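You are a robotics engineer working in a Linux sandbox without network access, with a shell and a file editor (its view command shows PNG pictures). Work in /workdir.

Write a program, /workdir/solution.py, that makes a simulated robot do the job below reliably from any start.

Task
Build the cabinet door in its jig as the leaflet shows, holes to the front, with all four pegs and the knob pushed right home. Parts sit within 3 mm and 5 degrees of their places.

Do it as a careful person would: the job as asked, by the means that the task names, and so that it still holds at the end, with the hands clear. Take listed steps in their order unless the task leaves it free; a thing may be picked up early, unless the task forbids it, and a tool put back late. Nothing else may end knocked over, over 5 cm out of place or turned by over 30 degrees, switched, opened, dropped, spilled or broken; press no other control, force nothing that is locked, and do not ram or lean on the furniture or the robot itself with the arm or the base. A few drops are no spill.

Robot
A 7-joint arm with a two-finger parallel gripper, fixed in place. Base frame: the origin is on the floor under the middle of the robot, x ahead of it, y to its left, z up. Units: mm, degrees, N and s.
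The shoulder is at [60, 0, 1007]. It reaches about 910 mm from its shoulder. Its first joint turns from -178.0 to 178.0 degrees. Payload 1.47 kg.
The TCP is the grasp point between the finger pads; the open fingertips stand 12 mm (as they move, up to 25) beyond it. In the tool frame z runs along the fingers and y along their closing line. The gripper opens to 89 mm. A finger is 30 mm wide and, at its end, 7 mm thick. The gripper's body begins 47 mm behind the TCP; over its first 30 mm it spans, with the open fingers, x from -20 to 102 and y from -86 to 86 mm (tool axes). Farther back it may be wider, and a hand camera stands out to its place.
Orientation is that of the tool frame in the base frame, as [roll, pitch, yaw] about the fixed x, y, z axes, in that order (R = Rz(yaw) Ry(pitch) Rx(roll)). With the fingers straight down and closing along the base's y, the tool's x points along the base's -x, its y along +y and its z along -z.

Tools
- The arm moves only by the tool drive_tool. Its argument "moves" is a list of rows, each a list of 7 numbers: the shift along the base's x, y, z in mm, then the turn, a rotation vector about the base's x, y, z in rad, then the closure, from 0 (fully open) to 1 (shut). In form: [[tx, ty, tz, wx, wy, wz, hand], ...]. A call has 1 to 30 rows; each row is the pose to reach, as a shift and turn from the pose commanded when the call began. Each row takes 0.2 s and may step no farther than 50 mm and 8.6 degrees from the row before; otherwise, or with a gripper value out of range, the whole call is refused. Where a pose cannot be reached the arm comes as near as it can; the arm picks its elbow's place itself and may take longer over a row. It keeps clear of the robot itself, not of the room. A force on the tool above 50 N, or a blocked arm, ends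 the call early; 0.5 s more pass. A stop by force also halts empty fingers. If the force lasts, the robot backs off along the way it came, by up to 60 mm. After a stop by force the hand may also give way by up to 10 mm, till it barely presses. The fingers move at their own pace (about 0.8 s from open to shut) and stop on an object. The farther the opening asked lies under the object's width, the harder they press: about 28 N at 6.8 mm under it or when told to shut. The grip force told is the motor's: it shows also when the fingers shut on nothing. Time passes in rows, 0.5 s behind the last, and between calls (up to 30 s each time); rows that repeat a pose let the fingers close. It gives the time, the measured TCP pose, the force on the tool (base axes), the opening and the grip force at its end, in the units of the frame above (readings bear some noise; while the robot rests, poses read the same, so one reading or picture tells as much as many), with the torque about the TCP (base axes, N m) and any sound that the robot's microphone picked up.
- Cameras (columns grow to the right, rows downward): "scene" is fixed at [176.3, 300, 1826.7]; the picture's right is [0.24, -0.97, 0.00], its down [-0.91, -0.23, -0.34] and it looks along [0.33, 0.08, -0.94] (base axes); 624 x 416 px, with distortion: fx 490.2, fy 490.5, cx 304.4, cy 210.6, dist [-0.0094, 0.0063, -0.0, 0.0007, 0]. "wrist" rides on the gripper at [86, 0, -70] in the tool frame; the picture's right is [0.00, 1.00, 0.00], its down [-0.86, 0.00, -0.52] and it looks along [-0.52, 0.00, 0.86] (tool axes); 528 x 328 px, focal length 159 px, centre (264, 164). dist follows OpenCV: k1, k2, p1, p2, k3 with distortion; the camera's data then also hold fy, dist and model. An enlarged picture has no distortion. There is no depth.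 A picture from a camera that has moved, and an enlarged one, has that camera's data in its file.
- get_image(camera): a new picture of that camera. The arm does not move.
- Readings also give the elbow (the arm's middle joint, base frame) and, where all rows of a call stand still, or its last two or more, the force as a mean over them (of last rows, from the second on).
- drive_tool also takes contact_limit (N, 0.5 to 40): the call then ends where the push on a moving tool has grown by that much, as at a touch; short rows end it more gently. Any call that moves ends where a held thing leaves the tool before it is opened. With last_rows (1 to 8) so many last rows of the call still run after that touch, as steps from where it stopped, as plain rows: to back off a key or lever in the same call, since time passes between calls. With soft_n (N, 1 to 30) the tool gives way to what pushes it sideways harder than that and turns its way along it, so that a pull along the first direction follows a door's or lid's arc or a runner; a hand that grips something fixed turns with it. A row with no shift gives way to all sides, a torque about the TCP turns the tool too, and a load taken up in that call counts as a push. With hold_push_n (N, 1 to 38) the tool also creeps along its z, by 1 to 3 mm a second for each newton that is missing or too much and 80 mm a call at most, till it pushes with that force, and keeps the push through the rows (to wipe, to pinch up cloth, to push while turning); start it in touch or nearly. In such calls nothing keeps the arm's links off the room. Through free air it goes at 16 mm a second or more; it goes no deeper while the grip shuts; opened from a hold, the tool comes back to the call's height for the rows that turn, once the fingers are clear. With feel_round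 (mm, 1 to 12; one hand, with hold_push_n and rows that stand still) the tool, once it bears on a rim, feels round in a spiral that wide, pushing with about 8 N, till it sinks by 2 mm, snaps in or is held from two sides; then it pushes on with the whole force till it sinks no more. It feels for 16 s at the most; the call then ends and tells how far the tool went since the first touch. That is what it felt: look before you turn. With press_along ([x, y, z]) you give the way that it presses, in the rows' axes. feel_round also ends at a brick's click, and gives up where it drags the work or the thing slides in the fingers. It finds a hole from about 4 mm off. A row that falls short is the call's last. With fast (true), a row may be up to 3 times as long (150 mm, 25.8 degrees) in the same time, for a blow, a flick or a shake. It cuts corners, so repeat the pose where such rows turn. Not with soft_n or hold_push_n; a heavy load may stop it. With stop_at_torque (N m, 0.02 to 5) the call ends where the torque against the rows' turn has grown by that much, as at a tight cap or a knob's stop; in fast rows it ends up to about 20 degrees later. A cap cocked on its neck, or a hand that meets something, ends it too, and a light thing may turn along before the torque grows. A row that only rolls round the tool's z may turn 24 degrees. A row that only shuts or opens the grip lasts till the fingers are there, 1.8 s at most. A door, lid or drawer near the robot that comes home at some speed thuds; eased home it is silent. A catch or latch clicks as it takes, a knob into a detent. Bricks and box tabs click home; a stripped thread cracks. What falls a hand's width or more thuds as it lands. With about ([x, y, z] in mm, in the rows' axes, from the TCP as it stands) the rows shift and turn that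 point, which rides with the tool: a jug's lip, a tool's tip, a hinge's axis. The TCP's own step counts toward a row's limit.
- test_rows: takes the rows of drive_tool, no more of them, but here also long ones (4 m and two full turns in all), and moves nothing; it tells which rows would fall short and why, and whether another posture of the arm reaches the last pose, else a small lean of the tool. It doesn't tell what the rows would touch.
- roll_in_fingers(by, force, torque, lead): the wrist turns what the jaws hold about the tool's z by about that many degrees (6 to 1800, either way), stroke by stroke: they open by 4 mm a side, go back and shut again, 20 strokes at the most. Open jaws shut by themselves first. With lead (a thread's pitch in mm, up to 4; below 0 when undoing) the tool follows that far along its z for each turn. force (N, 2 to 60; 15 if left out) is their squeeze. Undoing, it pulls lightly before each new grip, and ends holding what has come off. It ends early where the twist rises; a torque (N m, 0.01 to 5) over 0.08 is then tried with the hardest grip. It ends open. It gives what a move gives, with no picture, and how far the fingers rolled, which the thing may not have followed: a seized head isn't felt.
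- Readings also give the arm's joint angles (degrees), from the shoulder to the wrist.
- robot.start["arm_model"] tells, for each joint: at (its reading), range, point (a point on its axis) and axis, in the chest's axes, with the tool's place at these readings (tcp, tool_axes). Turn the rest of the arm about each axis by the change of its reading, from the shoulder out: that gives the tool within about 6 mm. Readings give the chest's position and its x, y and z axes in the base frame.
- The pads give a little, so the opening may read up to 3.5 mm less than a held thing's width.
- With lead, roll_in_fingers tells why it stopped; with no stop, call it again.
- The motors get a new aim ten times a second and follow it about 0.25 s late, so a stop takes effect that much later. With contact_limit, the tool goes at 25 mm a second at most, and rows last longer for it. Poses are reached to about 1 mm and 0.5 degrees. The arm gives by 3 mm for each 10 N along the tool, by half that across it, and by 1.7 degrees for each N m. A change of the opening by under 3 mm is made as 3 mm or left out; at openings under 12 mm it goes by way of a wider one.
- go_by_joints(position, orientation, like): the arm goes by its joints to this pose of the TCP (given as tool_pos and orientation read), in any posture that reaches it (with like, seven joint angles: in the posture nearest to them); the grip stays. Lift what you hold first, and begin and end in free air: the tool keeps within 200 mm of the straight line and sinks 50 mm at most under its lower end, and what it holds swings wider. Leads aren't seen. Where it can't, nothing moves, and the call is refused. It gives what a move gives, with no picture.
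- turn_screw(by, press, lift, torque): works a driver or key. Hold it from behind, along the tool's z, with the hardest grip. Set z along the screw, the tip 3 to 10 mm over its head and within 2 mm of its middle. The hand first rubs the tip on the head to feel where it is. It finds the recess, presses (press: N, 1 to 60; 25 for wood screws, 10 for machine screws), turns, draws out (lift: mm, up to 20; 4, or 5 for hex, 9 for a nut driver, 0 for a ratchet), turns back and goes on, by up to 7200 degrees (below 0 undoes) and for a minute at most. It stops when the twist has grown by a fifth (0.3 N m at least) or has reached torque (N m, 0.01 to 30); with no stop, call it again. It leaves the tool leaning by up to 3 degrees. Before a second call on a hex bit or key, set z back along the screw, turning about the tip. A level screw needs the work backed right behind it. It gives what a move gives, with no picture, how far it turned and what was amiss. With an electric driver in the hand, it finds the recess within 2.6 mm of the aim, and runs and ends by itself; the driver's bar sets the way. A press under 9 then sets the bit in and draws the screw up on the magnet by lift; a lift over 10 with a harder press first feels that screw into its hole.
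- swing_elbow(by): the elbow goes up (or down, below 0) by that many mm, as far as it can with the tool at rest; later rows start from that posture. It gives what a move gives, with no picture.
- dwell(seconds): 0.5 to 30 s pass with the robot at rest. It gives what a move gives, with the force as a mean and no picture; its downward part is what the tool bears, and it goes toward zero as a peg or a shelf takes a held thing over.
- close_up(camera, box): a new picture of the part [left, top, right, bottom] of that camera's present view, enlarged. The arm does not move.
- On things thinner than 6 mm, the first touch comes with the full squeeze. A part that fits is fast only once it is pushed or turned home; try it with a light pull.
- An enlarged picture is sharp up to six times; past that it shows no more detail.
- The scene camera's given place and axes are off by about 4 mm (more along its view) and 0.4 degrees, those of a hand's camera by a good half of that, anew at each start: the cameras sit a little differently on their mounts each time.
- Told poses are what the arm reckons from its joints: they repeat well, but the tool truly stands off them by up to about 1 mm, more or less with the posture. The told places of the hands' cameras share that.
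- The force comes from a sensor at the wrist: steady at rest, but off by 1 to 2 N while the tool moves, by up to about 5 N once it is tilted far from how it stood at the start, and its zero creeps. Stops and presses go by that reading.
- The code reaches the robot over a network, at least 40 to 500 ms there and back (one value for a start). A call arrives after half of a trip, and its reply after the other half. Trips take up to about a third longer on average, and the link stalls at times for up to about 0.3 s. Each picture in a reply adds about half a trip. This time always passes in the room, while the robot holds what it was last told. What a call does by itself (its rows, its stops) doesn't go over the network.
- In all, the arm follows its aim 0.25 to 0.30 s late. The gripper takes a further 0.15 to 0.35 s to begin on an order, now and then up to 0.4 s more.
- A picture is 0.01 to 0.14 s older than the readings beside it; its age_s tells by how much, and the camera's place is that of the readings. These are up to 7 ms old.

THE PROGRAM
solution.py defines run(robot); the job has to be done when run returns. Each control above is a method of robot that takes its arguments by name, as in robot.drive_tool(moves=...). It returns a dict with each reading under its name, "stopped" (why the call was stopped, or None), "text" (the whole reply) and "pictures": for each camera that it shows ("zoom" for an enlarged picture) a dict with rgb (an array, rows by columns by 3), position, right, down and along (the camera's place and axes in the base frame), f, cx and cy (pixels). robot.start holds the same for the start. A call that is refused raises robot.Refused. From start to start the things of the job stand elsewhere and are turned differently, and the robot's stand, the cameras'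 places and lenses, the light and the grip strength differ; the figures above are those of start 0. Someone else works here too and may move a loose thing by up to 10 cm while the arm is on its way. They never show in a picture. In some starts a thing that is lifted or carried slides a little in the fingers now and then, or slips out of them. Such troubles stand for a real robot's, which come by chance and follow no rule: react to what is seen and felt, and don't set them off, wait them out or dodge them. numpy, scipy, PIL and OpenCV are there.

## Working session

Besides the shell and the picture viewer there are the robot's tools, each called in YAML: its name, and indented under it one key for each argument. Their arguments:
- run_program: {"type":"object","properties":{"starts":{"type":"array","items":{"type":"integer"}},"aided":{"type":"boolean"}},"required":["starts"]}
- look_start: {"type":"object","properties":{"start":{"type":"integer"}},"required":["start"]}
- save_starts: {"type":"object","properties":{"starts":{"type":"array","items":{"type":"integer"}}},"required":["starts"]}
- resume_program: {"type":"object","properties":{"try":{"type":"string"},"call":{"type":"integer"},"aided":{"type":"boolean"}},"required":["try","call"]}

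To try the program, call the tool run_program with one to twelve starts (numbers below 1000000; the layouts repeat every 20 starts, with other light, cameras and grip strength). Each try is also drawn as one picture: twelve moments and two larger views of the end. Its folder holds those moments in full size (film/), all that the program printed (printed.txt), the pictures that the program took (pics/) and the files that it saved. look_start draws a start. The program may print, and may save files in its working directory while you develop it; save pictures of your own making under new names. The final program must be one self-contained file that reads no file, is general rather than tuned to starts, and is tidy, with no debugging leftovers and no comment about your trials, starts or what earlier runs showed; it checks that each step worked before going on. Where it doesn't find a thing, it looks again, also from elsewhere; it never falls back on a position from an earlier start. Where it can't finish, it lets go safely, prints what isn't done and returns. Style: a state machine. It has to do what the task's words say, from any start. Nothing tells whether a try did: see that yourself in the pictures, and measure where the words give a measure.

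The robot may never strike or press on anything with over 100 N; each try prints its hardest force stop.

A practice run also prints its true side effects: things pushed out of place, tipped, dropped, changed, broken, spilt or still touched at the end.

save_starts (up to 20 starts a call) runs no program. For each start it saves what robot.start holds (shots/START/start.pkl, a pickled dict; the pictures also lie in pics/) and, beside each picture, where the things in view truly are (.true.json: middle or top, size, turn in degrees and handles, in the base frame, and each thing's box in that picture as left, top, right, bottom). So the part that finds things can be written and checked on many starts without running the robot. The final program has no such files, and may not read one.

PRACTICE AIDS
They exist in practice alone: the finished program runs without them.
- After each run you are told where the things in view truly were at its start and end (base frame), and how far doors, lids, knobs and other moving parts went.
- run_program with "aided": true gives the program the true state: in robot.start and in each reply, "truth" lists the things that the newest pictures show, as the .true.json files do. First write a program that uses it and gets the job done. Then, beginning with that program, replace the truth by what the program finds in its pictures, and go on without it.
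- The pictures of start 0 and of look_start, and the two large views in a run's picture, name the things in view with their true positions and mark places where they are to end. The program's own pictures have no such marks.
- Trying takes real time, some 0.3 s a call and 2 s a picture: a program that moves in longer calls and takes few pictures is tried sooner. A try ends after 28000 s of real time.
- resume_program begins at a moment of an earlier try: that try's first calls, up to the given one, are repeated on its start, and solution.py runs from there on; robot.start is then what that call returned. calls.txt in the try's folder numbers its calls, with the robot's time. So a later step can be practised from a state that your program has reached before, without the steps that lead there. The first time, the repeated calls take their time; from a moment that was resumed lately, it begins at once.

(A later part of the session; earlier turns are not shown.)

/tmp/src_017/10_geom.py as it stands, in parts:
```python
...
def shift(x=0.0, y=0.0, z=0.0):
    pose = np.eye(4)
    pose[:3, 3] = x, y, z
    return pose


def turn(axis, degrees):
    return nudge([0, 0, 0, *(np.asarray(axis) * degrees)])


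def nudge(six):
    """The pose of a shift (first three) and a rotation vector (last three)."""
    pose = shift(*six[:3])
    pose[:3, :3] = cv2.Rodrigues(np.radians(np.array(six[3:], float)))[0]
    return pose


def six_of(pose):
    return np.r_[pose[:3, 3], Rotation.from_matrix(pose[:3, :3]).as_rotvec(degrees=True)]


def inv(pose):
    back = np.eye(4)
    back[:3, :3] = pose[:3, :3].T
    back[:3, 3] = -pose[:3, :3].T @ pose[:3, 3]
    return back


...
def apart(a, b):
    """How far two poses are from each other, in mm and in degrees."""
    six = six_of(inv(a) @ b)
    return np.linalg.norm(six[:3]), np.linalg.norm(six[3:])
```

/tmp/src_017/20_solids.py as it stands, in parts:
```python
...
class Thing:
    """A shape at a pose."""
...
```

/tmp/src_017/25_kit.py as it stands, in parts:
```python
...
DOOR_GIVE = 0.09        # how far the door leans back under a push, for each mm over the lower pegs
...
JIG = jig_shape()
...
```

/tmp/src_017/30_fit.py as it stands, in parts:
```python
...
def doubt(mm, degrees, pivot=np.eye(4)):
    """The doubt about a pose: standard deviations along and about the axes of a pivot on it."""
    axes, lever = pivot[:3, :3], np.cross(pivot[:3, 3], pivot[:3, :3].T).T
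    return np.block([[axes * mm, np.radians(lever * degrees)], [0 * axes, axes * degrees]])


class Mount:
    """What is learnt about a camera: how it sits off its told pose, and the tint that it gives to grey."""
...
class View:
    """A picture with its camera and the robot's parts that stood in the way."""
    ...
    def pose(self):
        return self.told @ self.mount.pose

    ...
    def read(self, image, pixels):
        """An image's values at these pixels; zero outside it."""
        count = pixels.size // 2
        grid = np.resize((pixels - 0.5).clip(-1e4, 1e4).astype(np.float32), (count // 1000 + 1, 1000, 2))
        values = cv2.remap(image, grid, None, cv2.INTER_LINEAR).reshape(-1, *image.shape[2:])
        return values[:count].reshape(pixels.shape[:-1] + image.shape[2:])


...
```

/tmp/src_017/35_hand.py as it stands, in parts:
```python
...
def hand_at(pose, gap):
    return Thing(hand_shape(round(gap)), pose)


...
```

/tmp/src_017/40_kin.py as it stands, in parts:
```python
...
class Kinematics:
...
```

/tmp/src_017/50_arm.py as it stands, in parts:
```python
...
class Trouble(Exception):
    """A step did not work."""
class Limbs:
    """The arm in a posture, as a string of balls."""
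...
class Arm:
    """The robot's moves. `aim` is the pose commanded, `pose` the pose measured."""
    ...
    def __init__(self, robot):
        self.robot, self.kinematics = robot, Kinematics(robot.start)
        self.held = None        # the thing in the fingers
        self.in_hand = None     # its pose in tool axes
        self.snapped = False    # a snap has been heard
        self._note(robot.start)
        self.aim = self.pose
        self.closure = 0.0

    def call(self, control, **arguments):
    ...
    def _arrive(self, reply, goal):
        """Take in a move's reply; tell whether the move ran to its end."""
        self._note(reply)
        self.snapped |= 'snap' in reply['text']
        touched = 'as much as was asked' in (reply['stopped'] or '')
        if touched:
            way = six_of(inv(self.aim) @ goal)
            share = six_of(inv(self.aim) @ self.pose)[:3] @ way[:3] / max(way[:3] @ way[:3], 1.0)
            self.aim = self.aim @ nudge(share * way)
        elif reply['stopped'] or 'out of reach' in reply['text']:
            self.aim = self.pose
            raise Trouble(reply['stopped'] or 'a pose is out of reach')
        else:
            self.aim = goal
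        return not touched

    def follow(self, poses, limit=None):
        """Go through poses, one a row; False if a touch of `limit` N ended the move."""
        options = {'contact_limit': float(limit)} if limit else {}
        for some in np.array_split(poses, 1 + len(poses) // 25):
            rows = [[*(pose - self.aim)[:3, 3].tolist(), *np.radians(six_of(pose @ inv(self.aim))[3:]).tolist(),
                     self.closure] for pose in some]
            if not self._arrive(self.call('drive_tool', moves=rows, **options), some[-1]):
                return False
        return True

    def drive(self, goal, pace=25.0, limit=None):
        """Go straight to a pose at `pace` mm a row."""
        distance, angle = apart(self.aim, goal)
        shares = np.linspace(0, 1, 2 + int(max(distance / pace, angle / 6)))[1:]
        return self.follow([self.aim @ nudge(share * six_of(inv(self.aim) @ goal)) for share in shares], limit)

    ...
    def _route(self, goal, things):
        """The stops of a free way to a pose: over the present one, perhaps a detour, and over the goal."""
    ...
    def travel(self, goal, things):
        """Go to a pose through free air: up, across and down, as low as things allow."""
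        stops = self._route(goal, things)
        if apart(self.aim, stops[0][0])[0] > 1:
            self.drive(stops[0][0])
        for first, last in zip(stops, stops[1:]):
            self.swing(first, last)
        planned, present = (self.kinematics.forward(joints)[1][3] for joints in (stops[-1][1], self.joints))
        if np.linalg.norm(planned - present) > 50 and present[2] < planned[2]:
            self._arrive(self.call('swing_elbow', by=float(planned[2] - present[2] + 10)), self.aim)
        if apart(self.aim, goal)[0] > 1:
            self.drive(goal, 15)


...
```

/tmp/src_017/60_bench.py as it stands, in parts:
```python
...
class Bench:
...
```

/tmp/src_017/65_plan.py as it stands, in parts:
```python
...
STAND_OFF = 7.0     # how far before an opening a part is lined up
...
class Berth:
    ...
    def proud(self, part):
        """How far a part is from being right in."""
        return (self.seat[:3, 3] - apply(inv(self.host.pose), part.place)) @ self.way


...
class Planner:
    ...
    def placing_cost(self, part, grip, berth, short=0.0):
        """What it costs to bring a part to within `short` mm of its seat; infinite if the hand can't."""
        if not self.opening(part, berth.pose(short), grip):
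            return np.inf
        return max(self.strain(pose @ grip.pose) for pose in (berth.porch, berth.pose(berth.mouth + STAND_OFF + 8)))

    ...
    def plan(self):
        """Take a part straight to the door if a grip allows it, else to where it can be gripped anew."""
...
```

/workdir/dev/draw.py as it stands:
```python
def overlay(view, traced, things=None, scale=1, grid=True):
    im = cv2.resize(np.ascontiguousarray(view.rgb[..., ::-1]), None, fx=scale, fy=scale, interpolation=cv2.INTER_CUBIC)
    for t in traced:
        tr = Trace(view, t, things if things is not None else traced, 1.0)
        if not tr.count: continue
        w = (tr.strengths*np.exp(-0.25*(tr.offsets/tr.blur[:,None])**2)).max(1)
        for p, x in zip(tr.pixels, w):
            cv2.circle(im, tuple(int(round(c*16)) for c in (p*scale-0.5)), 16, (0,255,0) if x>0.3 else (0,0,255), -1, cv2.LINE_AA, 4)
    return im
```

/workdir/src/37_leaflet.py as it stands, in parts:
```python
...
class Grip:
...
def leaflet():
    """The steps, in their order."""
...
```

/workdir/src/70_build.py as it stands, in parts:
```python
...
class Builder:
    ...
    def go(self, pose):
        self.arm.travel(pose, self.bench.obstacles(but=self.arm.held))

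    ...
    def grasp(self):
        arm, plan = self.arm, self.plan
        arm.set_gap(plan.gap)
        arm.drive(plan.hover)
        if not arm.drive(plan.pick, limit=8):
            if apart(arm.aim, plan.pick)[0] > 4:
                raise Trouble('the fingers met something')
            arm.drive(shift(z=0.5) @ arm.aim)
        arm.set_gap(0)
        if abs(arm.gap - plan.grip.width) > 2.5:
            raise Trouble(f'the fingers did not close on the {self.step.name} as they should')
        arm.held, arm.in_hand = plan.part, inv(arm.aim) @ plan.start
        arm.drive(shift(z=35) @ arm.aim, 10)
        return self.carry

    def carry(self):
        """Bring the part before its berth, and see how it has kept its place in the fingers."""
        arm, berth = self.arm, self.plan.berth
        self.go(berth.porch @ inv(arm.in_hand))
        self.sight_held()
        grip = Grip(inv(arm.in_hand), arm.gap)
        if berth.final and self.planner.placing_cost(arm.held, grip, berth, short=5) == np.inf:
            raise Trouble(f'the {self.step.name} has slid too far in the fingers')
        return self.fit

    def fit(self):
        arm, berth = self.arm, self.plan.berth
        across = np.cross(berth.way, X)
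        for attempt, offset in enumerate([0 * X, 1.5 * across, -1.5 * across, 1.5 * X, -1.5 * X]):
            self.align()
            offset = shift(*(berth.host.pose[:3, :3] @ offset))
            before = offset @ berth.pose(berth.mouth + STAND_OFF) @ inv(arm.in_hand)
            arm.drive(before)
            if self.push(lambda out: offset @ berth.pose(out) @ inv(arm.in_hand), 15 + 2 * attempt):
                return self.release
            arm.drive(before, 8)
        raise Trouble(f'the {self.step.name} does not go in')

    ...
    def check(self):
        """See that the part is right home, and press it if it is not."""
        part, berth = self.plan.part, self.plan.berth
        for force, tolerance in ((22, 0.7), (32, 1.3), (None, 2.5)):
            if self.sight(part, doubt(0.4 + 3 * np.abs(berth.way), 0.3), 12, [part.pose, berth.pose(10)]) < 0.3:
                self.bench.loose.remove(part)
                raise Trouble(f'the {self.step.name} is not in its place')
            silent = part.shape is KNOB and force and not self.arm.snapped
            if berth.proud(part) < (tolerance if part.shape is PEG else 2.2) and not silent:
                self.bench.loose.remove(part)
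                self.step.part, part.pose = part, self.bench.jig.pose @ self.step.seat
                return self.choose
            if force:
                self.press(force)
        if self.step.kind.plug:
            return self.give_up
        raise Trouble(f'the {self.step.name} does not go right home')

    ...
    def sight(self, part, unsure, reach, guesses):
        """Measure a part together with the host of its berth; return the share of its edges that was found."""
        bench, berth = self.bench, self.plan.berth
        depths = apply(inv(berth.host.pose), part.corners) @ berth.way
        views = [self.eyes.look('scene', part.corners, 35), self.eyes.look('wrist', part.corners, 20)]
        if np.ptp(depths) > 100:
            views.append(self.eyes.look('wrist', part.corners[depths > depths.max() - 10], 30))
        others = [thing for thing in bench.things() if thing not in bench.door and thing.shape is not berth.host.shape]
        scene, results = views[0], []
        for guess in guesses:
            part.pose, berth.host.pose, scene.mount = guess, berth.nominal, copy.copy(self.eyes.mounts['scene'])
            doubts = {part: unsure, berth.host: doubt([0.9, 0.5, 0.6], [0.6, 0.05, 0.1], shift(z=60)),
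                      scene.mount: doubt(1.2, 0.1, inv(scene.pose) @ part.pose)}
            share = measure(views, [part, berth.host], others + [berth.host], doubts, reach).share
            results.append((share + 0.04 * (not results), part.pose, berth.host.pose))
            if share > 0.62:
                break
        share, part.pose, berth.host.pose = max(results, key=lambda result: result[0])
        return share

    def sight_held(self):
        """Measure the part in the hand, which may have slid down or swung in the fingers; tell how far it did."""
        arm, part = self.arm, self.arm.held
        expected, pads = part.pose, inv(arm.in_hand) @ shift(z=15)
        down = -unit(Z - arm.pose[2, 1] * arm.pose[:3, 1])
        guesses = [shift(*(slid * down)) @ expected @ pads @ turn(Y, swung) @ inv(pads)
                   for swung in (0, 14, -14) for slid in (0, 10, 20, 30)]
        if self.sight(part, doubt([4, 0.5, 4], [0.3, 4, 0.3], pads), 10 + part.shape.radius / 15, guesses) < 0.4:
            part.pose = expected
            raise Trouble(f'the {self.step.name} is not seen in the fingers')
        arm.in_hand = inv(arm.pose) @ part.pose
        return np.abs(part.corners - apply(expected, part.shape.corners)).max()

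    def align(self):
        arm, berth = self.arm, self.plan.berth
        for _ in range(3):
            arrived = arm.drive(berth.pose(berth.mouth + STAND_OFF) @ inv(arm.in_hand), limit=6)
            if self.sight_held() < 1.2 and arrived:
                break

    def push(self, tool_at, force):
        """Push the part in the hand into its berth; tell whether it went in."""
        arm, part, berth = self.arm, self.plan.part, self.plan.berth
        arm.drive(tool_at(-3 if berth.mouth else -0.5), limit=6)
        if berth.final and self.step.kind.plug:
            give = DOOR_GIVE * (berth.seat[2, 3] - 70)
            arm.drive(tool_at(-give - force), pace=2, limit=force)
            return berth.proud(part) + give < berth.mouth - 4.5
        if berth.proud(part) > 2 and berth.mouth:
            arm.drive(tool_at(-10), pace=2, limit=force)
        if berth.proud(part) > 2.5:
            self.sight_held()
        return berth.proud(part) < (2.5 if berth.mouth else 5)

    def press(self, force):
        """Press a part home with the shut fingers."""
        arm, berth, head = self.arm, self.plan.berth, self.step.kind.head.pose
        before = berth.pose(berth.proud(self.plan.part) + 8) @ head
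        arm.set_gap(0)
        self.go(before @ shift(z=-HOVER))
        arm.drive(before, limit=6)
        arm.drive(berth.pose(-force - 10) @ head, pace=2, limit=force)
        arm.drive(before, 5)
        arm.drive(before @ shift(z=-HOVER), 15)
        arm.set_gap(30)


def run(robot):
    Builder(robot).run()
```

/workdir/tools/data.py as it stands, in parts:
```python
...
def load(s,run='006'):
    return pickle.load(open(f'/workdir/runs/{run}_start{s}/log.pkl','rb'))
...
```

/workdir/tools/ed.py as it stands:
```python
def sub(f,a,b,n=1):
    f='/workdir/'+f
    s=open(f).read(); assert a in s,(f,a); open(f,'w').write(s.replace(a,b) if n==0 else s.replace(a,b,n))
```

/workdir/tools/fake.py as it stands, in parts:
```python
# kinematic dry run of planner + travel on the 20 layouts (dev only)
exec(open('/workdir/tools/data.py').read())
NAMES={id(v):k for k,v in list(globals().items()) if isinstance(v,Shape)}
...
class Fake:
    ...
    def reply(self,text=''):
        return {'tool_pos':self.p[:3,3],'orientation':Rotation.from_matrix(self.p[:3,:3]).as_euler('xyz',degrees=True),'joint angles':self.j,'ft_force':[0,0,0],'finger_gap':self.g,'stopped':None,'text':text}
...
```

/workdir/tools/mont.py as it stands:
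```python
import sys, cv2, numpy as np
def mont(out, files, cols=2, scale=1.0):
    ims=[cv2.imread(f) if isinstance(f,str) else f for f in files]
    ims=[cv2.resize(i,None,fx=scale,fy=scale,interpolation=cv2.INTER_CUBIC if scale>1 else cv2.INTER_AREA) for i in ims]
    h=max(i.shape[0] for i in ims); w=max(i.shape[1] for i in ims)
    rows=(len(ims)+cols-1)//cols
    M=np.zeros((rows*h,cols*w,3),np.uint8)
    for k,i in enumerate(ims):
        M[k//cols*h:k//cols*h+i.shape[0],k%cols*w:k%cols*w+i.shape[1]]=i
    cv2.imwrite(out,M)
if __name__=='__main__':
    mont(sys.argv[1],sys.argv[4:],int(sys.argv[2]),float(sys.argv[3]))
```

```bash
cd /workdir
cat > /tmp/p.py <<'EOF'
import sys; sys.path.insert(0,'/workdir/tools')
from ed import sub
f='src/50_arm.py'
sub(f,'''        self.aim = self.pose
        self.closure = 0.0
''','''        self.aim, self.closure = self.pose, 0.0
        self.readings = 1       # on how many readings the aim rests
''')
sub(f,'''            self.aim = self.aim @ nudge(share * way)
        elif reply['stopped'] or 'out of reach' in reply['text']:
            self.aim = self.pose
''','''            self.aim, self.readings = self.aim @ nudge(share * way), 0
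        elif reply['stopped'] or 'out of reach' in reply['text']:
            self.aim, self.readings = self.pose, 0
''')
sub(f,'''    def follow(self, poses, limit=None):''','''    def rest(self):
        """Take the aim, which shifts when the hand gives way to a touch, from how the tool stands in free air."""
        self.readings = min(self.readings + 1, 6)
        self.aim = self.aim @ nudge(six_of(inv(self.aim) @ self.pose) / self.readings)

    def follow(self, poses, limit=None):''')
sub(f,'''        stops = self._route(goal, things)
''','''        self.rest()
        stops = self._route(goal, things)
''')
sub(f,'''        if apart(self.aim, goal)[0] > 1:
            self.drive(goal, 15)
''','''        self.rest()
        if apart(self.aim, goal)[0] > 2:
            self.drive(goal, 15)
            self.rest()
''')
f='src/70_build.py'
sub(f,'shift(z=0.5) @ arm.aim','shift(z=1) @ arm.aim')
sub(f,'''            arm.drive(before)
            if self.push(lambda out: offset @ berth.pose(out) @ inv(arm.in_hand), 15 + 2 * attempt):
                return self.release
            arm.drive(before, 8)
''','''            arm.drive(before, limit=6)
            if self.push(lambda out: offset @ berth.pose(out) @ inv(arm.in_hand), 15 + 2 * attempt, attempt > 1):
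                return self.release
            way = berth.host.pose[:3, :3] @ berth.way
            arm.drive(shift(*(way * ((before - arm.aim)[:3, 3] @ way - 10))) @ arm.aim, limit=25)
            arm.rest()
            self.sight_held()
''')
sub(f,'''        self.sight_held()
        grip = Grip(inv(arm.in_hand), arm.gap)
        if berth.final and self.planner.placing_cost(arm.held, grip, berth, short=5) == np.inf:
            raise Trouble(f'the {self.step.name} has slid too far in the fingers')
        return self.fit
''','''        self.sight_held()
        return self.fit
''')
sub(f,'''        arm, berth = self.arm, self.plan.berth
        self.go(berth.porch @ inv(arm.in_hand))''','''        self.go(self.plan.berth.porch @ inv(self.arm.in_hand))''')
sub(f,'''        for _ in range(3):
            arrived = arm.drive(berth.pose(berth.mouth + STAND_OFF) @ inv(arm.in_hand), limit=6)
            if self.sight_held() < 1.2 and arrived:
                break
''','''        for _ in range(3):
            grip, left = Grip(inv(arm.in_hand), arm.gap), arm.aim
            if berth.final and self.planner.placing_cost(arm.held, grip, berth, short=5) == np.inf:
                raise Trouble(f'the {self.step.name} has slid too far in the fingers')
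            arrived = arm.drive(berth.pose(berth.mouth + STAND_OFF) @ inv(arm.in_hand), limit=6)
            if not arrived:
                arm.drive(left, limit=15)
            arm.rest()
            if self.sight_held() < 1.2 and arrived:
                break
''')
sub(f,'''    def push(self, tool_at, force):''','''    def push(self, tool_at, force, insist):''')
sub(f,'''            give = DOOR_GIVE * (berth.seat[2, 3] - 70)
''','''            give = DOOR_GIVE * (berth.seat[2, 3] - 70)
            if berth.proud(part) + 0.3 * give > berth.mouth - 3 and not insist:
                return False
''')
sub(f,'''        guesses = [shift(*(slid * down)) @ expected @ pads @ turn(Y, swung) @ inv(pads)
                   for swung in (0, 14, -14) for slid in (0, 10, 20, 30)]
        if self.sight(part, doubt([4, 0.5, 4], [0.3, 4, 0.3], pads), 10 + part.shape.radius / 15, guesses) < 0.4:''','''        guesses = [shift(*(slid * down)) @ expected @ pads @ turn(Y, swung) @ inv(pads)
                   for swung in (0, 14, -14) for slid in (0, 10, 20, 30)]
        guesses, swing = (guesses[:1], 1.5) if self.step.kind.plug else (guesses, 4)
        if self.sight(part, doubt([4, 0.5, 4], [0.3, swing, 0.3], pads), 10 + part.shape.radius / 15, guesses) < 0.4:''')
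sub(f,'''            results.append((share + 0.04 * (not results), part.pose, berth.host.pose))
            if share > 0.62:
                break
        share, part.pose, berth.host.pose = max(results, key=lambda result: result[0])''','''            results.append((share + 0.1 * (not results), share, part.pose, berth.host.pose))
            if share > 0.62:
                break
        _, share, part.pose, berth.host.pose = max(results, key=lambda result: result[0])''')
sub(f,'guesses) < 0.4:','guesses) < 0.36:')
sub(f,'''[part.pose, berth.pose(10)]) < 0.3:''','''[part.pose, berth.pose(10)]) < (0.5 if self.step.kind.plug else 0.3):''')
EOF
python3 /tmp/p.py; grep -h "sight" runs/017_start12/log.txt runs/017_start0/log.txt runs/017_start14/log.txt | awk '{print $4, $3}' | sort | awk '{a[$1]=a[$1]" "$2} END{for(k in a) print k, a[k]}'; ./mk.sh dev dev/fault.py dev/e6.py
```

```text
PANEL  0.53 0.58 0.61 0.61 0.61 0.63 0.65 0.65 0.69 0.70 0.72 0.73 0.73 0.73 0.74 0.74 0.77 0.77 0.78 0.79 0.79 0.81 0.82
PEG  0.36 0.61 0.65 0.65 0.65 0.66 0.67 0.67 0.67 0.68 0.68 0.69 0.69 0.70 0.70 0.70 0.71 0.71 0.71 0.72 0.73 0.73 0.73 0.74 0.74 0.75 0.75 0.76 0.76 0.77 0.77 0.79 0.80 0.84 0.90 0.91 0.92
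HINGE_STILE  0.79 0.80 0.81 0.82 0.83 0.86 0.87 0.89 0.92
KNOB_STILE  0.71 0.75 0.75 0.83 0.84 0.85
KNOB  0.59 0.62 0.64 0.66 0.69 0.72
MIDDLE_RAIL  0.66 0.66 0.75 0.76 0.78 0.81 0.82 0.82 0.84
END_RAIL  0.74 0.76 0.77 0.77 0.77 0.79 0.80 0.81 0.81 0.81 0.82 0.82 0.82 0.84 0.84 0.87 0.90 0.93 0.93
```

run_program:
  starts: [5,7,9,10,11,13,15,16]
  aided: true

```text
start 5: the program ran to its end; ended at 347 s after 204 calls; force stops 0; side effects: none; picture: runs/018_start5/film.png
truly, at the start (base frame, mm): hinge stile middle [355.0, 280.0, 762.0], turned -51.0 degrees; knob stile middle [304.0, 226.0, 762.0], turned -44.0 degrees; end rail middle [141.0, 417.0, 829.0], turned -45.0 degrees; middle rail middle [198.0, 474.0, 829.0], turned -45.0 degrees; end rail middle [254.0, 530.0, 829.0], turned 135.0 degrees; door panel middle [566.0, 127.0, 808.0], turned -45.0 degrees; door panel middle [615.0, 177.0, 808.0], turned -45.0 degrees; square peg middle [456.0, 103.0, 766.0], turned -45.0 degrees; square peg middle [489.0, 69.0, 766.0], turned -47.0 degrees; square peg middle [510.0, 46.0, 766.0], turned -46.0 degrees; square peg middle [549.0, 14.0, 766.0], turned -43.0 degrees; wooden knob middle [612.0, -81.0, 751.0], turned 140.0 degrees
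truly, at the end (base frame, mm): hinge stile middle [414.0, 343.0, 802.0], turned -45.0 degrees; knob stile middle [303.0, 224.0, 762.0], turned -45.0 degrees; end rail middle [323.0, 433.0, 880.0], turned -44.0 degrees; middle rail middle [414.0, 343.0, 880.0], turned -45.0 degrees; end rail middle [431.0, 221.0, 804.0], turned 119.0 degrees; door panel middle [657.0, -41.0, 743.0], turned 136.0 degrees; door panel middle [615.0, 177.0, 808.0], turned -45.0 degrees; square peg middle [456.0, 103.0, 766.0], turned -45.0 degrees; square peg middle [471.0, 154.0, 744.0], turned 82.0 degrees; square peg middle [535.0, 82.0, 744.0], turned 46.0 degrees; square peg middle [549.0, 14.0, 766.0], turned -43.0 degrees; wooden knob middle [404.0, 204.0, 761.0], turned -125.0 degrees
carry: the held thing left the tool
carry: the held thing left the tool
carry: the held thing left the tool
carry: the held thing left the tool
carry: the held thing left the tool

start 7: the program ran to its end; ended at 308 s after 150 calls; force stops 0; side effects: shk knob on the floor; picture: runs/018_start7/film.png
truly, at the start (base frame, mm): hinge stile middle [414.0, 295.0, 762.0], turned -43.0 degrees; knob stile middle [356.0, 277.0, 762.0], turned -42.0 degrees; end rail middle [177.0, 453.0, 829.0], turned -45.0 degrees; middle rail middle [233.0, 509.0, 829.0], turned -45.0 degrees; end rail middle [290.0, 566.0, 829.0], turned 135.0 degrees; door panel middle [601.0, 163.0, 808.0], turned -45.0 degrees; door panel middle [650.0, 212.0, 808.0], turned -45.0 degrees; square peg middle [501.0, 129.0, 766.0], turned -41.0 degrees; square peg middle [521.0, 108.0, 766.0], turned -41.0 degrees; square peg middle [548.0, 81.0, 766.0], turned -45.0 degrees; square peg middle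 [576.0, 53.0, 766.0], turned -45.0 degrees; wooden knob middle [680.0, -44.0, 751.0], turned 29.0 degrees
truly, at the end (base frame, mm): hinge stile middle [449.0, 379.0, 802.0], turned -45.0 degrees; knob stile middle [419.0, 323.0, 767.0], turned -48.0 degrees; end rail middle [233.0, 378.0, 749.0], turned -65.0 degrees; middle rail middle [233.0, 509.0, 829.0], turned -45.0 degrees; end rail middle [290.0, 566.0, 829.0], turned 135.0 degrees; door panel middle [601.0, 163.0, 808.0], turned -45.0 degrees; door panel middle [650.0, 212.0, 808.0], turned -45.0 degrees; square peg middle [501.0, 129.0, 766.0], turned -41.0 degrees; square peg middle [521.0, 108.0, 766.0], turned -41.0 degrees; square peg middle [249.0, 442.0, 744.0], turned -34.0 degrees; square peg middle [484.0, 241.0, 744.0], turned 148.0 degrees; wooden knob middle [279.0, 3.0, 11.0], turned -28.0 degrees
carry: the held thing left the tool
carry: the held thing left the tool
carry: the held thing left the tool
carry: the held thing left the tool
carry: the held thing left the tool

start 9: the program ran to its end; ended at 408 s after 247 calls; force stops 0; side effects: none; picture: runs/018_start9/film.png
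truly, at the start (base frame, mm): hinge stile middle [388.0, 302.0, 762.0], turned -46.0 degrees; knob stile middle [394.0, 234.0, 762.0], turned -45.0 degrees; end rail middle [212.0, 417.0, 829.0], turned -45.0 degrees; middle rail middle [269.0, 474.0, 829.0], turned -45.0 degrees; end rail middle [325.0, 530.0, 829.0], turned 135.0 degrees; door panel middle [636.0, 127.0, 808.0], turned -45.0 degrees; door panel middle [686.0, 177.0, 808.0], turned -45.0 degrees; square peg middle [525.0, 110.0, 766.0], turned -67.0 degrees; square peg middle [559.0, 65.0, 766.0], turned -48.0 degrees; square peg middle [591.0, 39.0, 766.0], turned -41.0 degrees; square peg middle [612.0, 18.0, 766.0], turned -45.0 degrees; wooden knob middle [688.0, -80.0, 751.0], turned 138.0 degrees
truly, at the end (base frame, mm): hinge stile middle [485.0, 343.0, 802.0], turned -45.0 degrees; knob stile middle [364.0, 221.0, 749.0], turned -45.0 degrees; end rail middle [395.0, 433.0, 880.0], turned -44.0 degrees; middle rail middle [485.0, 343.0, 880.0], turned -45.0 degrees; end rail middle [575.0, 252.0, 880.0], turned 135.0 degrees; door panel middle [440.0, 388.0, 879.0], turned -45.0 degrees; door panel middle [530.0, 297.0, 879.0], turned -45.0 degrees; square peg middle [525.0, 110.0, 766.0], turned -67.0 degrees; square peg middle [481.0, 73.0, 744.0], turned -134.0 degrees; square peg middle [591.0, 39.0, 766.0], turned -41.0 degrees; square peg middle [447.0, 243.0, 744.0], turned 63.0 degrees; wooden knob middle [689.0, 32.0, 751.0], turned 30.0 degrees
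carry: the held thing left the tool
carry: the held thing left the tool
carry: the held thing left the tool
carry: the held thing left the tool

start 10: the program ran to its end; ended at 258 s after 155 calls; force stops 0; side effects: none; picture: runs/018_start10/film.png
truly, at the start (base frame, mm): hinge stile middle [519.0, 43.0, 762.0], turned -90.0 degrees; knob stile middle [422.0, 65.0, 762.0], turned -92.0 degrees; end rail middle [445.0, 295.0, 829.0], turned -90.0 degrees; middle rail middle [525.0, 295.0, 829.0], turned -90.0 degrees; end rail middle [605.0, 295.0, 829.0], turned 90.0 degrees; door panel middle [540.0, -210.0, 808.0], turned -90.0 degrees; door panel middle [610.0, -210.0, 808.0], turned -90.0 degrees; square peg middle [444.0, -139.0, 766.0], turned -90.0 degrees; square peg middle [447.0, -175.0, 766.0], turned -94.0 degrees; square peg middle [444.0, -211.0, 766.0], turned -99.0 degrees; square peg middle [441.0, -281.0, 766.0], turned -91.0 degrees; wooden knob middle [439.0, -394.0, 751.0], turned 8.0 degrees
truly, at the end (base frame, mm): hinge stile middle [585.0, 50.0, 802.0], turned -90.0 degrees; knob stile middle [422.0, 65.0, 762.0], turned -92.0 degrees; end rail middle [465.0, 202.0, 781.0], turned -92.0 degrees; middle rail middle [525.0, 295.0, 829.0], turned -90.0 degrees; end rail middle [605.0, 295.0, 829.0], turned 90.0 degrees; door panel middle [547.0, -182.0, 828.0], turned -90.0 degrees; door panel middle [610.0, -210.0, 808.0], turned -90.0 degrees; square peg middle [444.0, -139.0, 766.0], turned -90.0 degrees; square peg middle [489.0, -218.0, 744.0], turned 146.0 degrees; square peg middle [494.0, 10.0, 744.0], turned 46.0 degrees; square peg middle [441.0, -281.0, 766.0], turned -91.0 degrees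; wooden knob middle [474.0, -93.0, 760.0], turned -150.0 degrees
carry: the held thing left the tool
carry: the held thing left the tool
carry: the held thing left the tool
carry: the held thing left the tool
carry: the held thing left the tool

start 11: the program ran to its end; ended at 264 s after 161 calls; force stops 0; side effects: none; picture: runs/018_start11/film.png
truly, at the start (base frame, mm): hinge stile middle [375.0, 238.0, 762.0], turned -45.0 degrees; knob stile middle [305.0, 213.0, 762.0], turned -43.0 degrees; end rail middle [177.0, 382.0, 829.0], turned -45.0 degrees; middle rail middle [233.0, 438.0, 829.0], turned -45.0 degrees; end rail middle [290.0, 495.0, 829.0], turned 135.0 degrees; door panel middle [601.0, 92.0, 808.0], turned -45.0 degrees; door panel middle [651.0, 142.0, 808.0], turned -45.0 degrees; square peg middle [491.0, 67.0, 766.0], turned -45.0 degrees; square peg middle [518.0, 43.0, 766.0], turned -54.0 degrees; square peg middle [556.0, 4.0, 766.0], turned -55.0 degrees; square peg middle [576.0, -18.0, 766.0], turned -45.0 degrees; wooden knob middle [664.0, -106.0, 751.0], turned 59.0 degrees
truly, at the end (base frame, mm): hinge stile middle [400.0, 275.0, 767.0], turned -46.0 degrees; knob stile middle [279.0, 187.0, 749.0], turned -42.0 degrees; end rail middle [177.0, 382.0, 829.0], turned -45.0 degrees; middle rail middle [233.0, 438.0, 829.0], turned -45.0 degrees; end rail middle [290.0, 495.0, 829.0], turned 135.0 degrees; door panel middle [601.0, 92.0, 808.0], turned -45.0 degrees; door panel middle [651.0, 142.0, 808.0], turned -45.0 degrees; square peg middle [518.0, 43.0, 766.0], turned -54.0 degrees; square peg middle [327.0, 312.0, 744.0], turned 62.0 degrees; square peg middle [558.0, -44.0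, 748.0], turned 45.0 degrees; wooden knob middle [631.0, 15.0, 751.0], turned 37.0 degrees
grasp: stopped in row 4: the held thing left the tool; the commanded pose is now the measured one
carry: the held thing left the tool
carry: the held thing left the tool
carry: the held thing left the tool
carry: the held thing left the tool
carry: the held thing left the tool

start 13: the program ran to its end; ended at 242 s after 147 calls; force stops 0; side effects: none; picture: runs/018_start13/film.png
truly, at the start (base frame, mm): hinge stile middle [343.0, 344.0, 762.0], turned -43.0 degrees; knob stile middle [278.0, 289.0, 762.0], turned -50.0 degrees; end rail middle [141.0, 488.0, 829.0], turned -45.0 degrees; middle rail middle [198.0, 545.0, 829.0], turned -45.0 degrees; end rail middle [254.0, 601.0, 829.0], turned 135.0 degrees; door panel middle [566.0, 198.0, 808.0], turned -45.0 degrees; door panel middle [615.0, 248.0, 808.0], turned -45.0 degrees; square peg middle [451.0, 176.0, 766.0], turned -50.0 degrees; square peg middle [484.0, 145.0, 766.0], turned -45.0 degrees; square peg middle [507.0, 122.0, 766.0], turned -53.0 degrees; square peg middle [532.0, 103.0, 766.0], turned -47.0 degrees; wooden knob middle [612.0, -2.0, 751.0], turned -12.0 degrees
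truly, at the end (base frame, mm): hinge stile middle [338.0, 339.0, 749.0], turned -40.0 degrees; knob stile middle [278.0, 289.0, 762.0], turned -50.0 degrees; middle rail middle [198.0, 545.0, 829.0], turned -45.0 degrees; end rail middle [254.0, 601.0, 829.0], turned 135.0 degrees; door panel middle [418.0, 250.0, 762.0], turned -43.0 degrees; door panel middle [615.0, 248.0, 808.0], turned -45.0 degrees; square peg middle [386.0, 216.0, 744.0], turned 104.0 degrees; square peg middle [242.0, 485.0, 744.0], turned -178.0 degrees; square peg middle [507.0, 122.0, 766.0], turned -53.0 degrees; square peg middle [506.0, 51.0, 744.0], turned 28.0 degrees; wooden knob middle [547.0, 155.0, 762.0], turned 71.0 degrees; leaflet middle [793.0, 334.0, 873.0], turned -43.0 degrees
carry: the held thing left the tool
carry: the held thing left the tool
carry: the held thing left the tool
carry: the held thing left the tool
carry: the held thing left the tool

start 15: the program ran to its end; ended at 246 s after 128 calls; force stops 0; side effects: shk peg on the floor; picture: runs/018_start15/film.png
truly, at the start (base frame, mm): hinge stile middle [394.0, 250.0, 762.0], turned -49.0 degrees; knob stile middle [322.0, 188.0, 762.0], turned -43.0 degrees; end rail middle [177.0, 382.0, 829.0], turned -45.0 degrees; middle rail middle [233.0, 438.0, 829.0], turned -45.0 degrees; end rail middle [290.0, 495.0, 829.0], turned 135.0 degrees; door panel middle [601.0, 92.0, 808.0], turned -45.0 degrees; door panel middle [651.0, 142.0, 808.0], turned -45.0 degrees; square peg middle [487.0, 76.0, 766.0], turned -53.0 degrees; square peg middle [511.0, 45.0, 766.0], turned -40.0 degrees; square peg middle [542.0, 16.0, 766.0], turned -40.0 degrees; square peg middle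 [576.0, -18.0, 766.0], turned -45.0 degrees; wooden knob middle [614.0, -55.0, 772.0], turned -45.0 degrees
truly, at the end (base frame, mm): hinge stile middle [391.0, 229.0, 762.0], turned -51.0 degrees; knob stile middle [322.0, 188.0, 762.0], turned -43.0 degrees; end rail middle [177.0, 382.0, 829.0], turned -45.0 degrees; middle rail middle [325.0, 350.0, 762.0], turned -137.0 degrees; end rail middle [290.0, 495.0, 829.0], turned 135.0 degrees; door panel middle [601.0, 92.0, 808.0], turned -45.0 degrees; door panel middle [651.0, 142.0, 808.0], turned -45.0 degrees; square peg middle [487.0, 76.0, 766.0], turned -53.0 degrees; square peg middle [542.0, 16.0, 766.0], turned -40.0 degrees; square peg middle [587.0, 56.0, 744.0], turned 123.0 degrees; wooden knob middle [531.0, 137.0, 751.0], turned -123.0 degrees; leaflet middle [796.0, 212.0, 873.0], turned -55.0 degrees
carry: the held thing left the tool
carry: the held thing left the tool
carry: the held thing left the tool
carry: the held thing left the tool
carry: the held thing left the tool

start 16: the program ran to its end; ended at 229 s after 127 calls; force stops 0; side effects: shk peg on the floor; picture: runs/018_start16/film.png
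truly, at the start (base frame, mm): hinge stile middle [414.0, 409.0, 762.0], turned -48.0 degrees; knob stile middle [339.0, 367.0, 762.0], turned -47.0 degrees; end rail middle [212.0, 559.0, 829.0], turned -45.0 degrees; middle rail middle [269.0, 615.0, 829.0], turned -45.0 degrees; end rail middle [325.0, 672.0, 829.0], turned 135.0 degrees; door panel middle [636.0, 269.0, 808.0], turned -45.0 degrees; door panel middle [686.0, 318.0, 808.0], turned -45.0 degrees; square peg middle [519.0, 246.0, 766.0], turned -48.0 degrees; square peg middle [543.0, 225.0, 766.0], turned -46.0 degrees; square peg middle [576.0, 194.0, 766.0], turned -41.0 degrees; square peg middle [612.0, 159.0, 766.0], turned -45.0 degrees; wooden knob middle [683.0, 85.0, 751.0], turned -176.0 degrees
truly, at the end (base frame, mm): hinge stile middle [422.0, 405.0, 749.0], turned -48.0 degrees; knob stile middle [345.0, 357.0, 749.0], turned -50.0 degrees; end rail middle [212.0, 559.0, 829.0], turned -45.0 degrees; middle rail middle [269.0, 615.0, 829.0], turned -45.0 degrees; end rail middle [325.0, 672.0, 829.0], turned 135.0 degrees; door panel middle [636.0, 269.0, 808.0], turned -45.0 degrees; door panel middle [686.0, 318.0, 808.0], turned -45.0 degrees; square peg middle [485.0, 253.0, 744.0], turned -61.0 degrees; square peg middle [566.0, 263.0, 744.0], turned 55.0 degrees; square peg middle [612.0, 159.0, 766.0], turned -45.0 degrees; wooden knob middle [575.0, 327.0, 751.0], turned 178.0 degrees
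carry: the held thing left the tool
carry: the held thing left the tool
carry: the held thing left the tool
carry: the held thing left the tool
carry: the held thing left the tool
```

```bash
cd /workdir && grep -B6 -A10 "row 4: the held" runs/018_start11/log.txt | cut -c1-200; grep -h "own release\|!! " runs/018*/log.txt | grep -v "left the tool" | cut -c1-100; ls runs/018*/look*.pkl | wc -l
```

```text
== grasp lower left peg cpu 20 grip w8 c9 gap 24 [-0.01  0.42 -0.91] HOME
   #26 t57 drive n1 [0. 0. 0.] r0  -> [ 320.2 -191.    97.9] F [-1  0  0] gap 23.6  
   #27 t58 drive n1 [1.6 0.6 0.1] r1  -> [ 321.2 -190.5   97.7] F [0 0 0] gap 23.6  
   #28 t61 drive n3 [ -0.6  25.4 -54.4] r0 {'contact_limit': 8.0} -> [ 321.5 -164.8   43.8] F [0 0 0] gap 23.6  
   #29 t62 drive n1 [0. 0. 0.] r0  -> [ 320.4 -164.8   44. ] F [0 0 0] gap 8.0  
      TRUE square peg [ 320.5 -138.5   25.9] y0 t90
   #30 t64 drive n4 [-0.  0. 35.] r0  -> [ 320.8 -164.9   78.4] F [0 0 0] gap 0.0 stopped in row 4: the held thing left the tool; the commanded pose is now the measured one 
      TRUE square peg [ 321.3 -163.3   12.9] y16 t123
!! TROUBLE stopped in row 4: the held thing left the tool; the commanded pose is now the measured one
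== recover lower left peg cpu 20 
   #31 t65 drive n1 [0. 0. 0.] r0  -> [ 320.8 -164.9   78.3] F [0 0 0] gap 12.7  
      TRUE square peg [ 326.9 -170.3    7.9] y90 t106
== look_around
   #32 t67 drive n1 [0. 0. 0.] r0  -> [ 320.8 -164.9   78.3] F [0 0 0] gap 88.7  
   #33 t68 drive n3 [ 0. -0. 50.] r0  -> [ 320.5 -164.8  128.7] F [0 0 0] gap 88.7  
   #34 t73 drive n22 [-301.    86.9   78. ] r153  -> [ 19.5 -77.7 206.5] F [0 0 0] gap 88.7  
   #35 t78 drive n22 [-179.8 -112.    53.7] r154  -> [-160.4 -190.1  259.9] F [0 0 0] gap 88.7  
   #38 t83 drive n19 [160.3 210.1  60.1] r130  -> [  0.6  19.8 320.2] F [0 0 0] gap 88.7  
   #41 t85 drive n4 [  39.8 -139.9  -10.1] r25  -> [  39.9 -119.8  309.8] F [0 0 0] gap 88.7  
** own release of lower left peg at [  51. -148.  103.] 40 64
** own release of knob at [139. -64. 232.] 11 13
** own release of upper left peg at [ 225. -137.   86.] 2 54
** own release of left rail at [-160.  -70.  168.] 5 8
** own release of right panel at [233. -38. 153.] 2 8
** own release of lower left peg at [-66. -71. 116.] 48 55
** own release of knob at [335. -78. 148.] 5 13
** own release of upper left peg at [-116.  -86.  205.] 58 59
** own release of hinge stile at [ -0. -50. 109.] 5 5
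** own release of knob stile at [ -35. -169.   84.] 2 11
** own release of lower left peg at [ 119. -114.   91.] 12 60
** own release of knob at [ 302. -106.  136.] 14 39
** own release of upper left peg at [-81. -77. 192.] 47 53
** own release of hinge stile at [  0. -75.  96.] 2 4
** own release of right panel at [119. -35. 246.] 6 8
** own release of lower left peg at [ 179. -106.   86.] 15 54
** own release of knob at [124. -44. 219.] 21 25
** own release of upper left peg at [-120.  -82.  208.] 52 58
** own release of hinge stile at [ -0. -50. 110.] 3 3
** own release of middle rail at [-26. -51. 169.] 9 11
** own release of lower left peg at [ 170. -135.   88.] 5 59
** own release of knob at [ 276. -115.  113.] 17 46
** own release of upper left peg at [ 171. -121.   99.] 7 53
** own release of hinge stile at [  3. -75.  95.] 2 4
** own release of knob stile at [  -8. -106.  158.] 5 11
** own release of lower left peg at [ 178. -107.  116.] 13 61
** own release of knob at [ 86. -80. 220.] 18 19
** own release of upper left peg at [ 79. -90. 126.] 21 59
** own release of right rail at [ 78.  -9. 352.] 11 13
** own release of right panel at [178. -33. 201.] 4 8
** own release of lower left peg at [116. -96.  81.] 29 54
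** own release of knob at [369. -84. 133.] 4 12
** own release of upper left peg at [-33. -74. 178.] 43 54
** own release of left rail at [-134.  -58.  180.] 7 8
** own release of knob stile at [  2. -75. 179.] 4 9
** own release of lower left peg at [ 231. -136.  111.] 5 55
** own release of knob at [288. -78. 159.] 7 13
** own release of upper left peg at [ 23. -75. 162.] 35 53
** own release of knob stile at [  2. -60. 232.] 8 10
25
```

```bash
cd /workdir && cat > tools/looks.py <<'EOF'
exec(open('/workdir/tools/data.py').read())
NAMES={id(v):k for k,v in list(globals().items()) if isinstance(v,Shape)}
TRUE_NAMES = {'HINGE_STILE': 'hinge stile', 'KNOB_STILE': 'knob stile', 'END_RAIL': 'end rail', 'MIDDLE_RAIL': 'middle rail', 'PANEL': 'door panel', 'PEG': 'square peg', 'KNOB': 'wooden knob'}
def case(f):
    d=pickle.load(open(f,'rb')); K=Kinematics(pickle.load(open(f.rsplit('/',1)[0]+'/rec.pkl','rb')))
    mounts={}; V=[]
    for e in d['views']:
        m=mounts.setdefault(e['cam'],Mount()); m.pose,m.grey=e['mount'],e['grey']; t=e['told']
        V.append(View(dict(rgb=e['rgb'],right=t[:3,0],down=t[:3,1],along=t[:3,2],position=t[:3,3],f=e['focal'][0],fy=e['focal'][1],cx=e['centre'][0],cy=e['centre'][1]),m,[hand_at(e['tool'],e['gap'])]+([Limbs(K,e['joints'])] if e['cam']=='scene' else [])))
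        V[-1].cam=e['cam']
    steps=leaflet(); b=Bench(Thing(JIG,d['jig']),steps)
    for n,p in d['fixtures'][1:]: b.fixtures[globals()[n]]=Thing(globals()[n],p)
    for s,(n,p) in zip(steps,d['door']): s.part=Thing(globals()[n],p)
    b.loose=[Thing(globals()[n],p) for n,p in d['loose']]
    return b,V,d['truth']
CASES=sorted(glob.glob('/workdir/runs/*/look*.pkl'))
EOF
cat > /tmp/t.py <<'EOF'
exec(open('/workdir/tools/looks.py').read())
ims=[]
for s in (5,7,9,10,11,13,15,16):
    f=sorted(glob.glob(f'/workdir/runs/018_start{s}/look*.pkl'))[-1]
    b,V,T=case(f); print(s,len(V))
    ims+=[V[k].rgb[...,::-1] for k in (5,7)]
mont('/tmp/a.png',ims,4,0.9)
b,V,T=case(sorted(glob.glob(f'/workdir/runs/018_start5/look*.pkl'))[-1]); mont('/tmp/b.png',[v.rgb[...,::-1] for v in V],4,0.75)
EOF
python3 /tmp/t.py
```

```text
5 11
7 11
9 11
10 11
11 11
13 11
15 11
16 11
```

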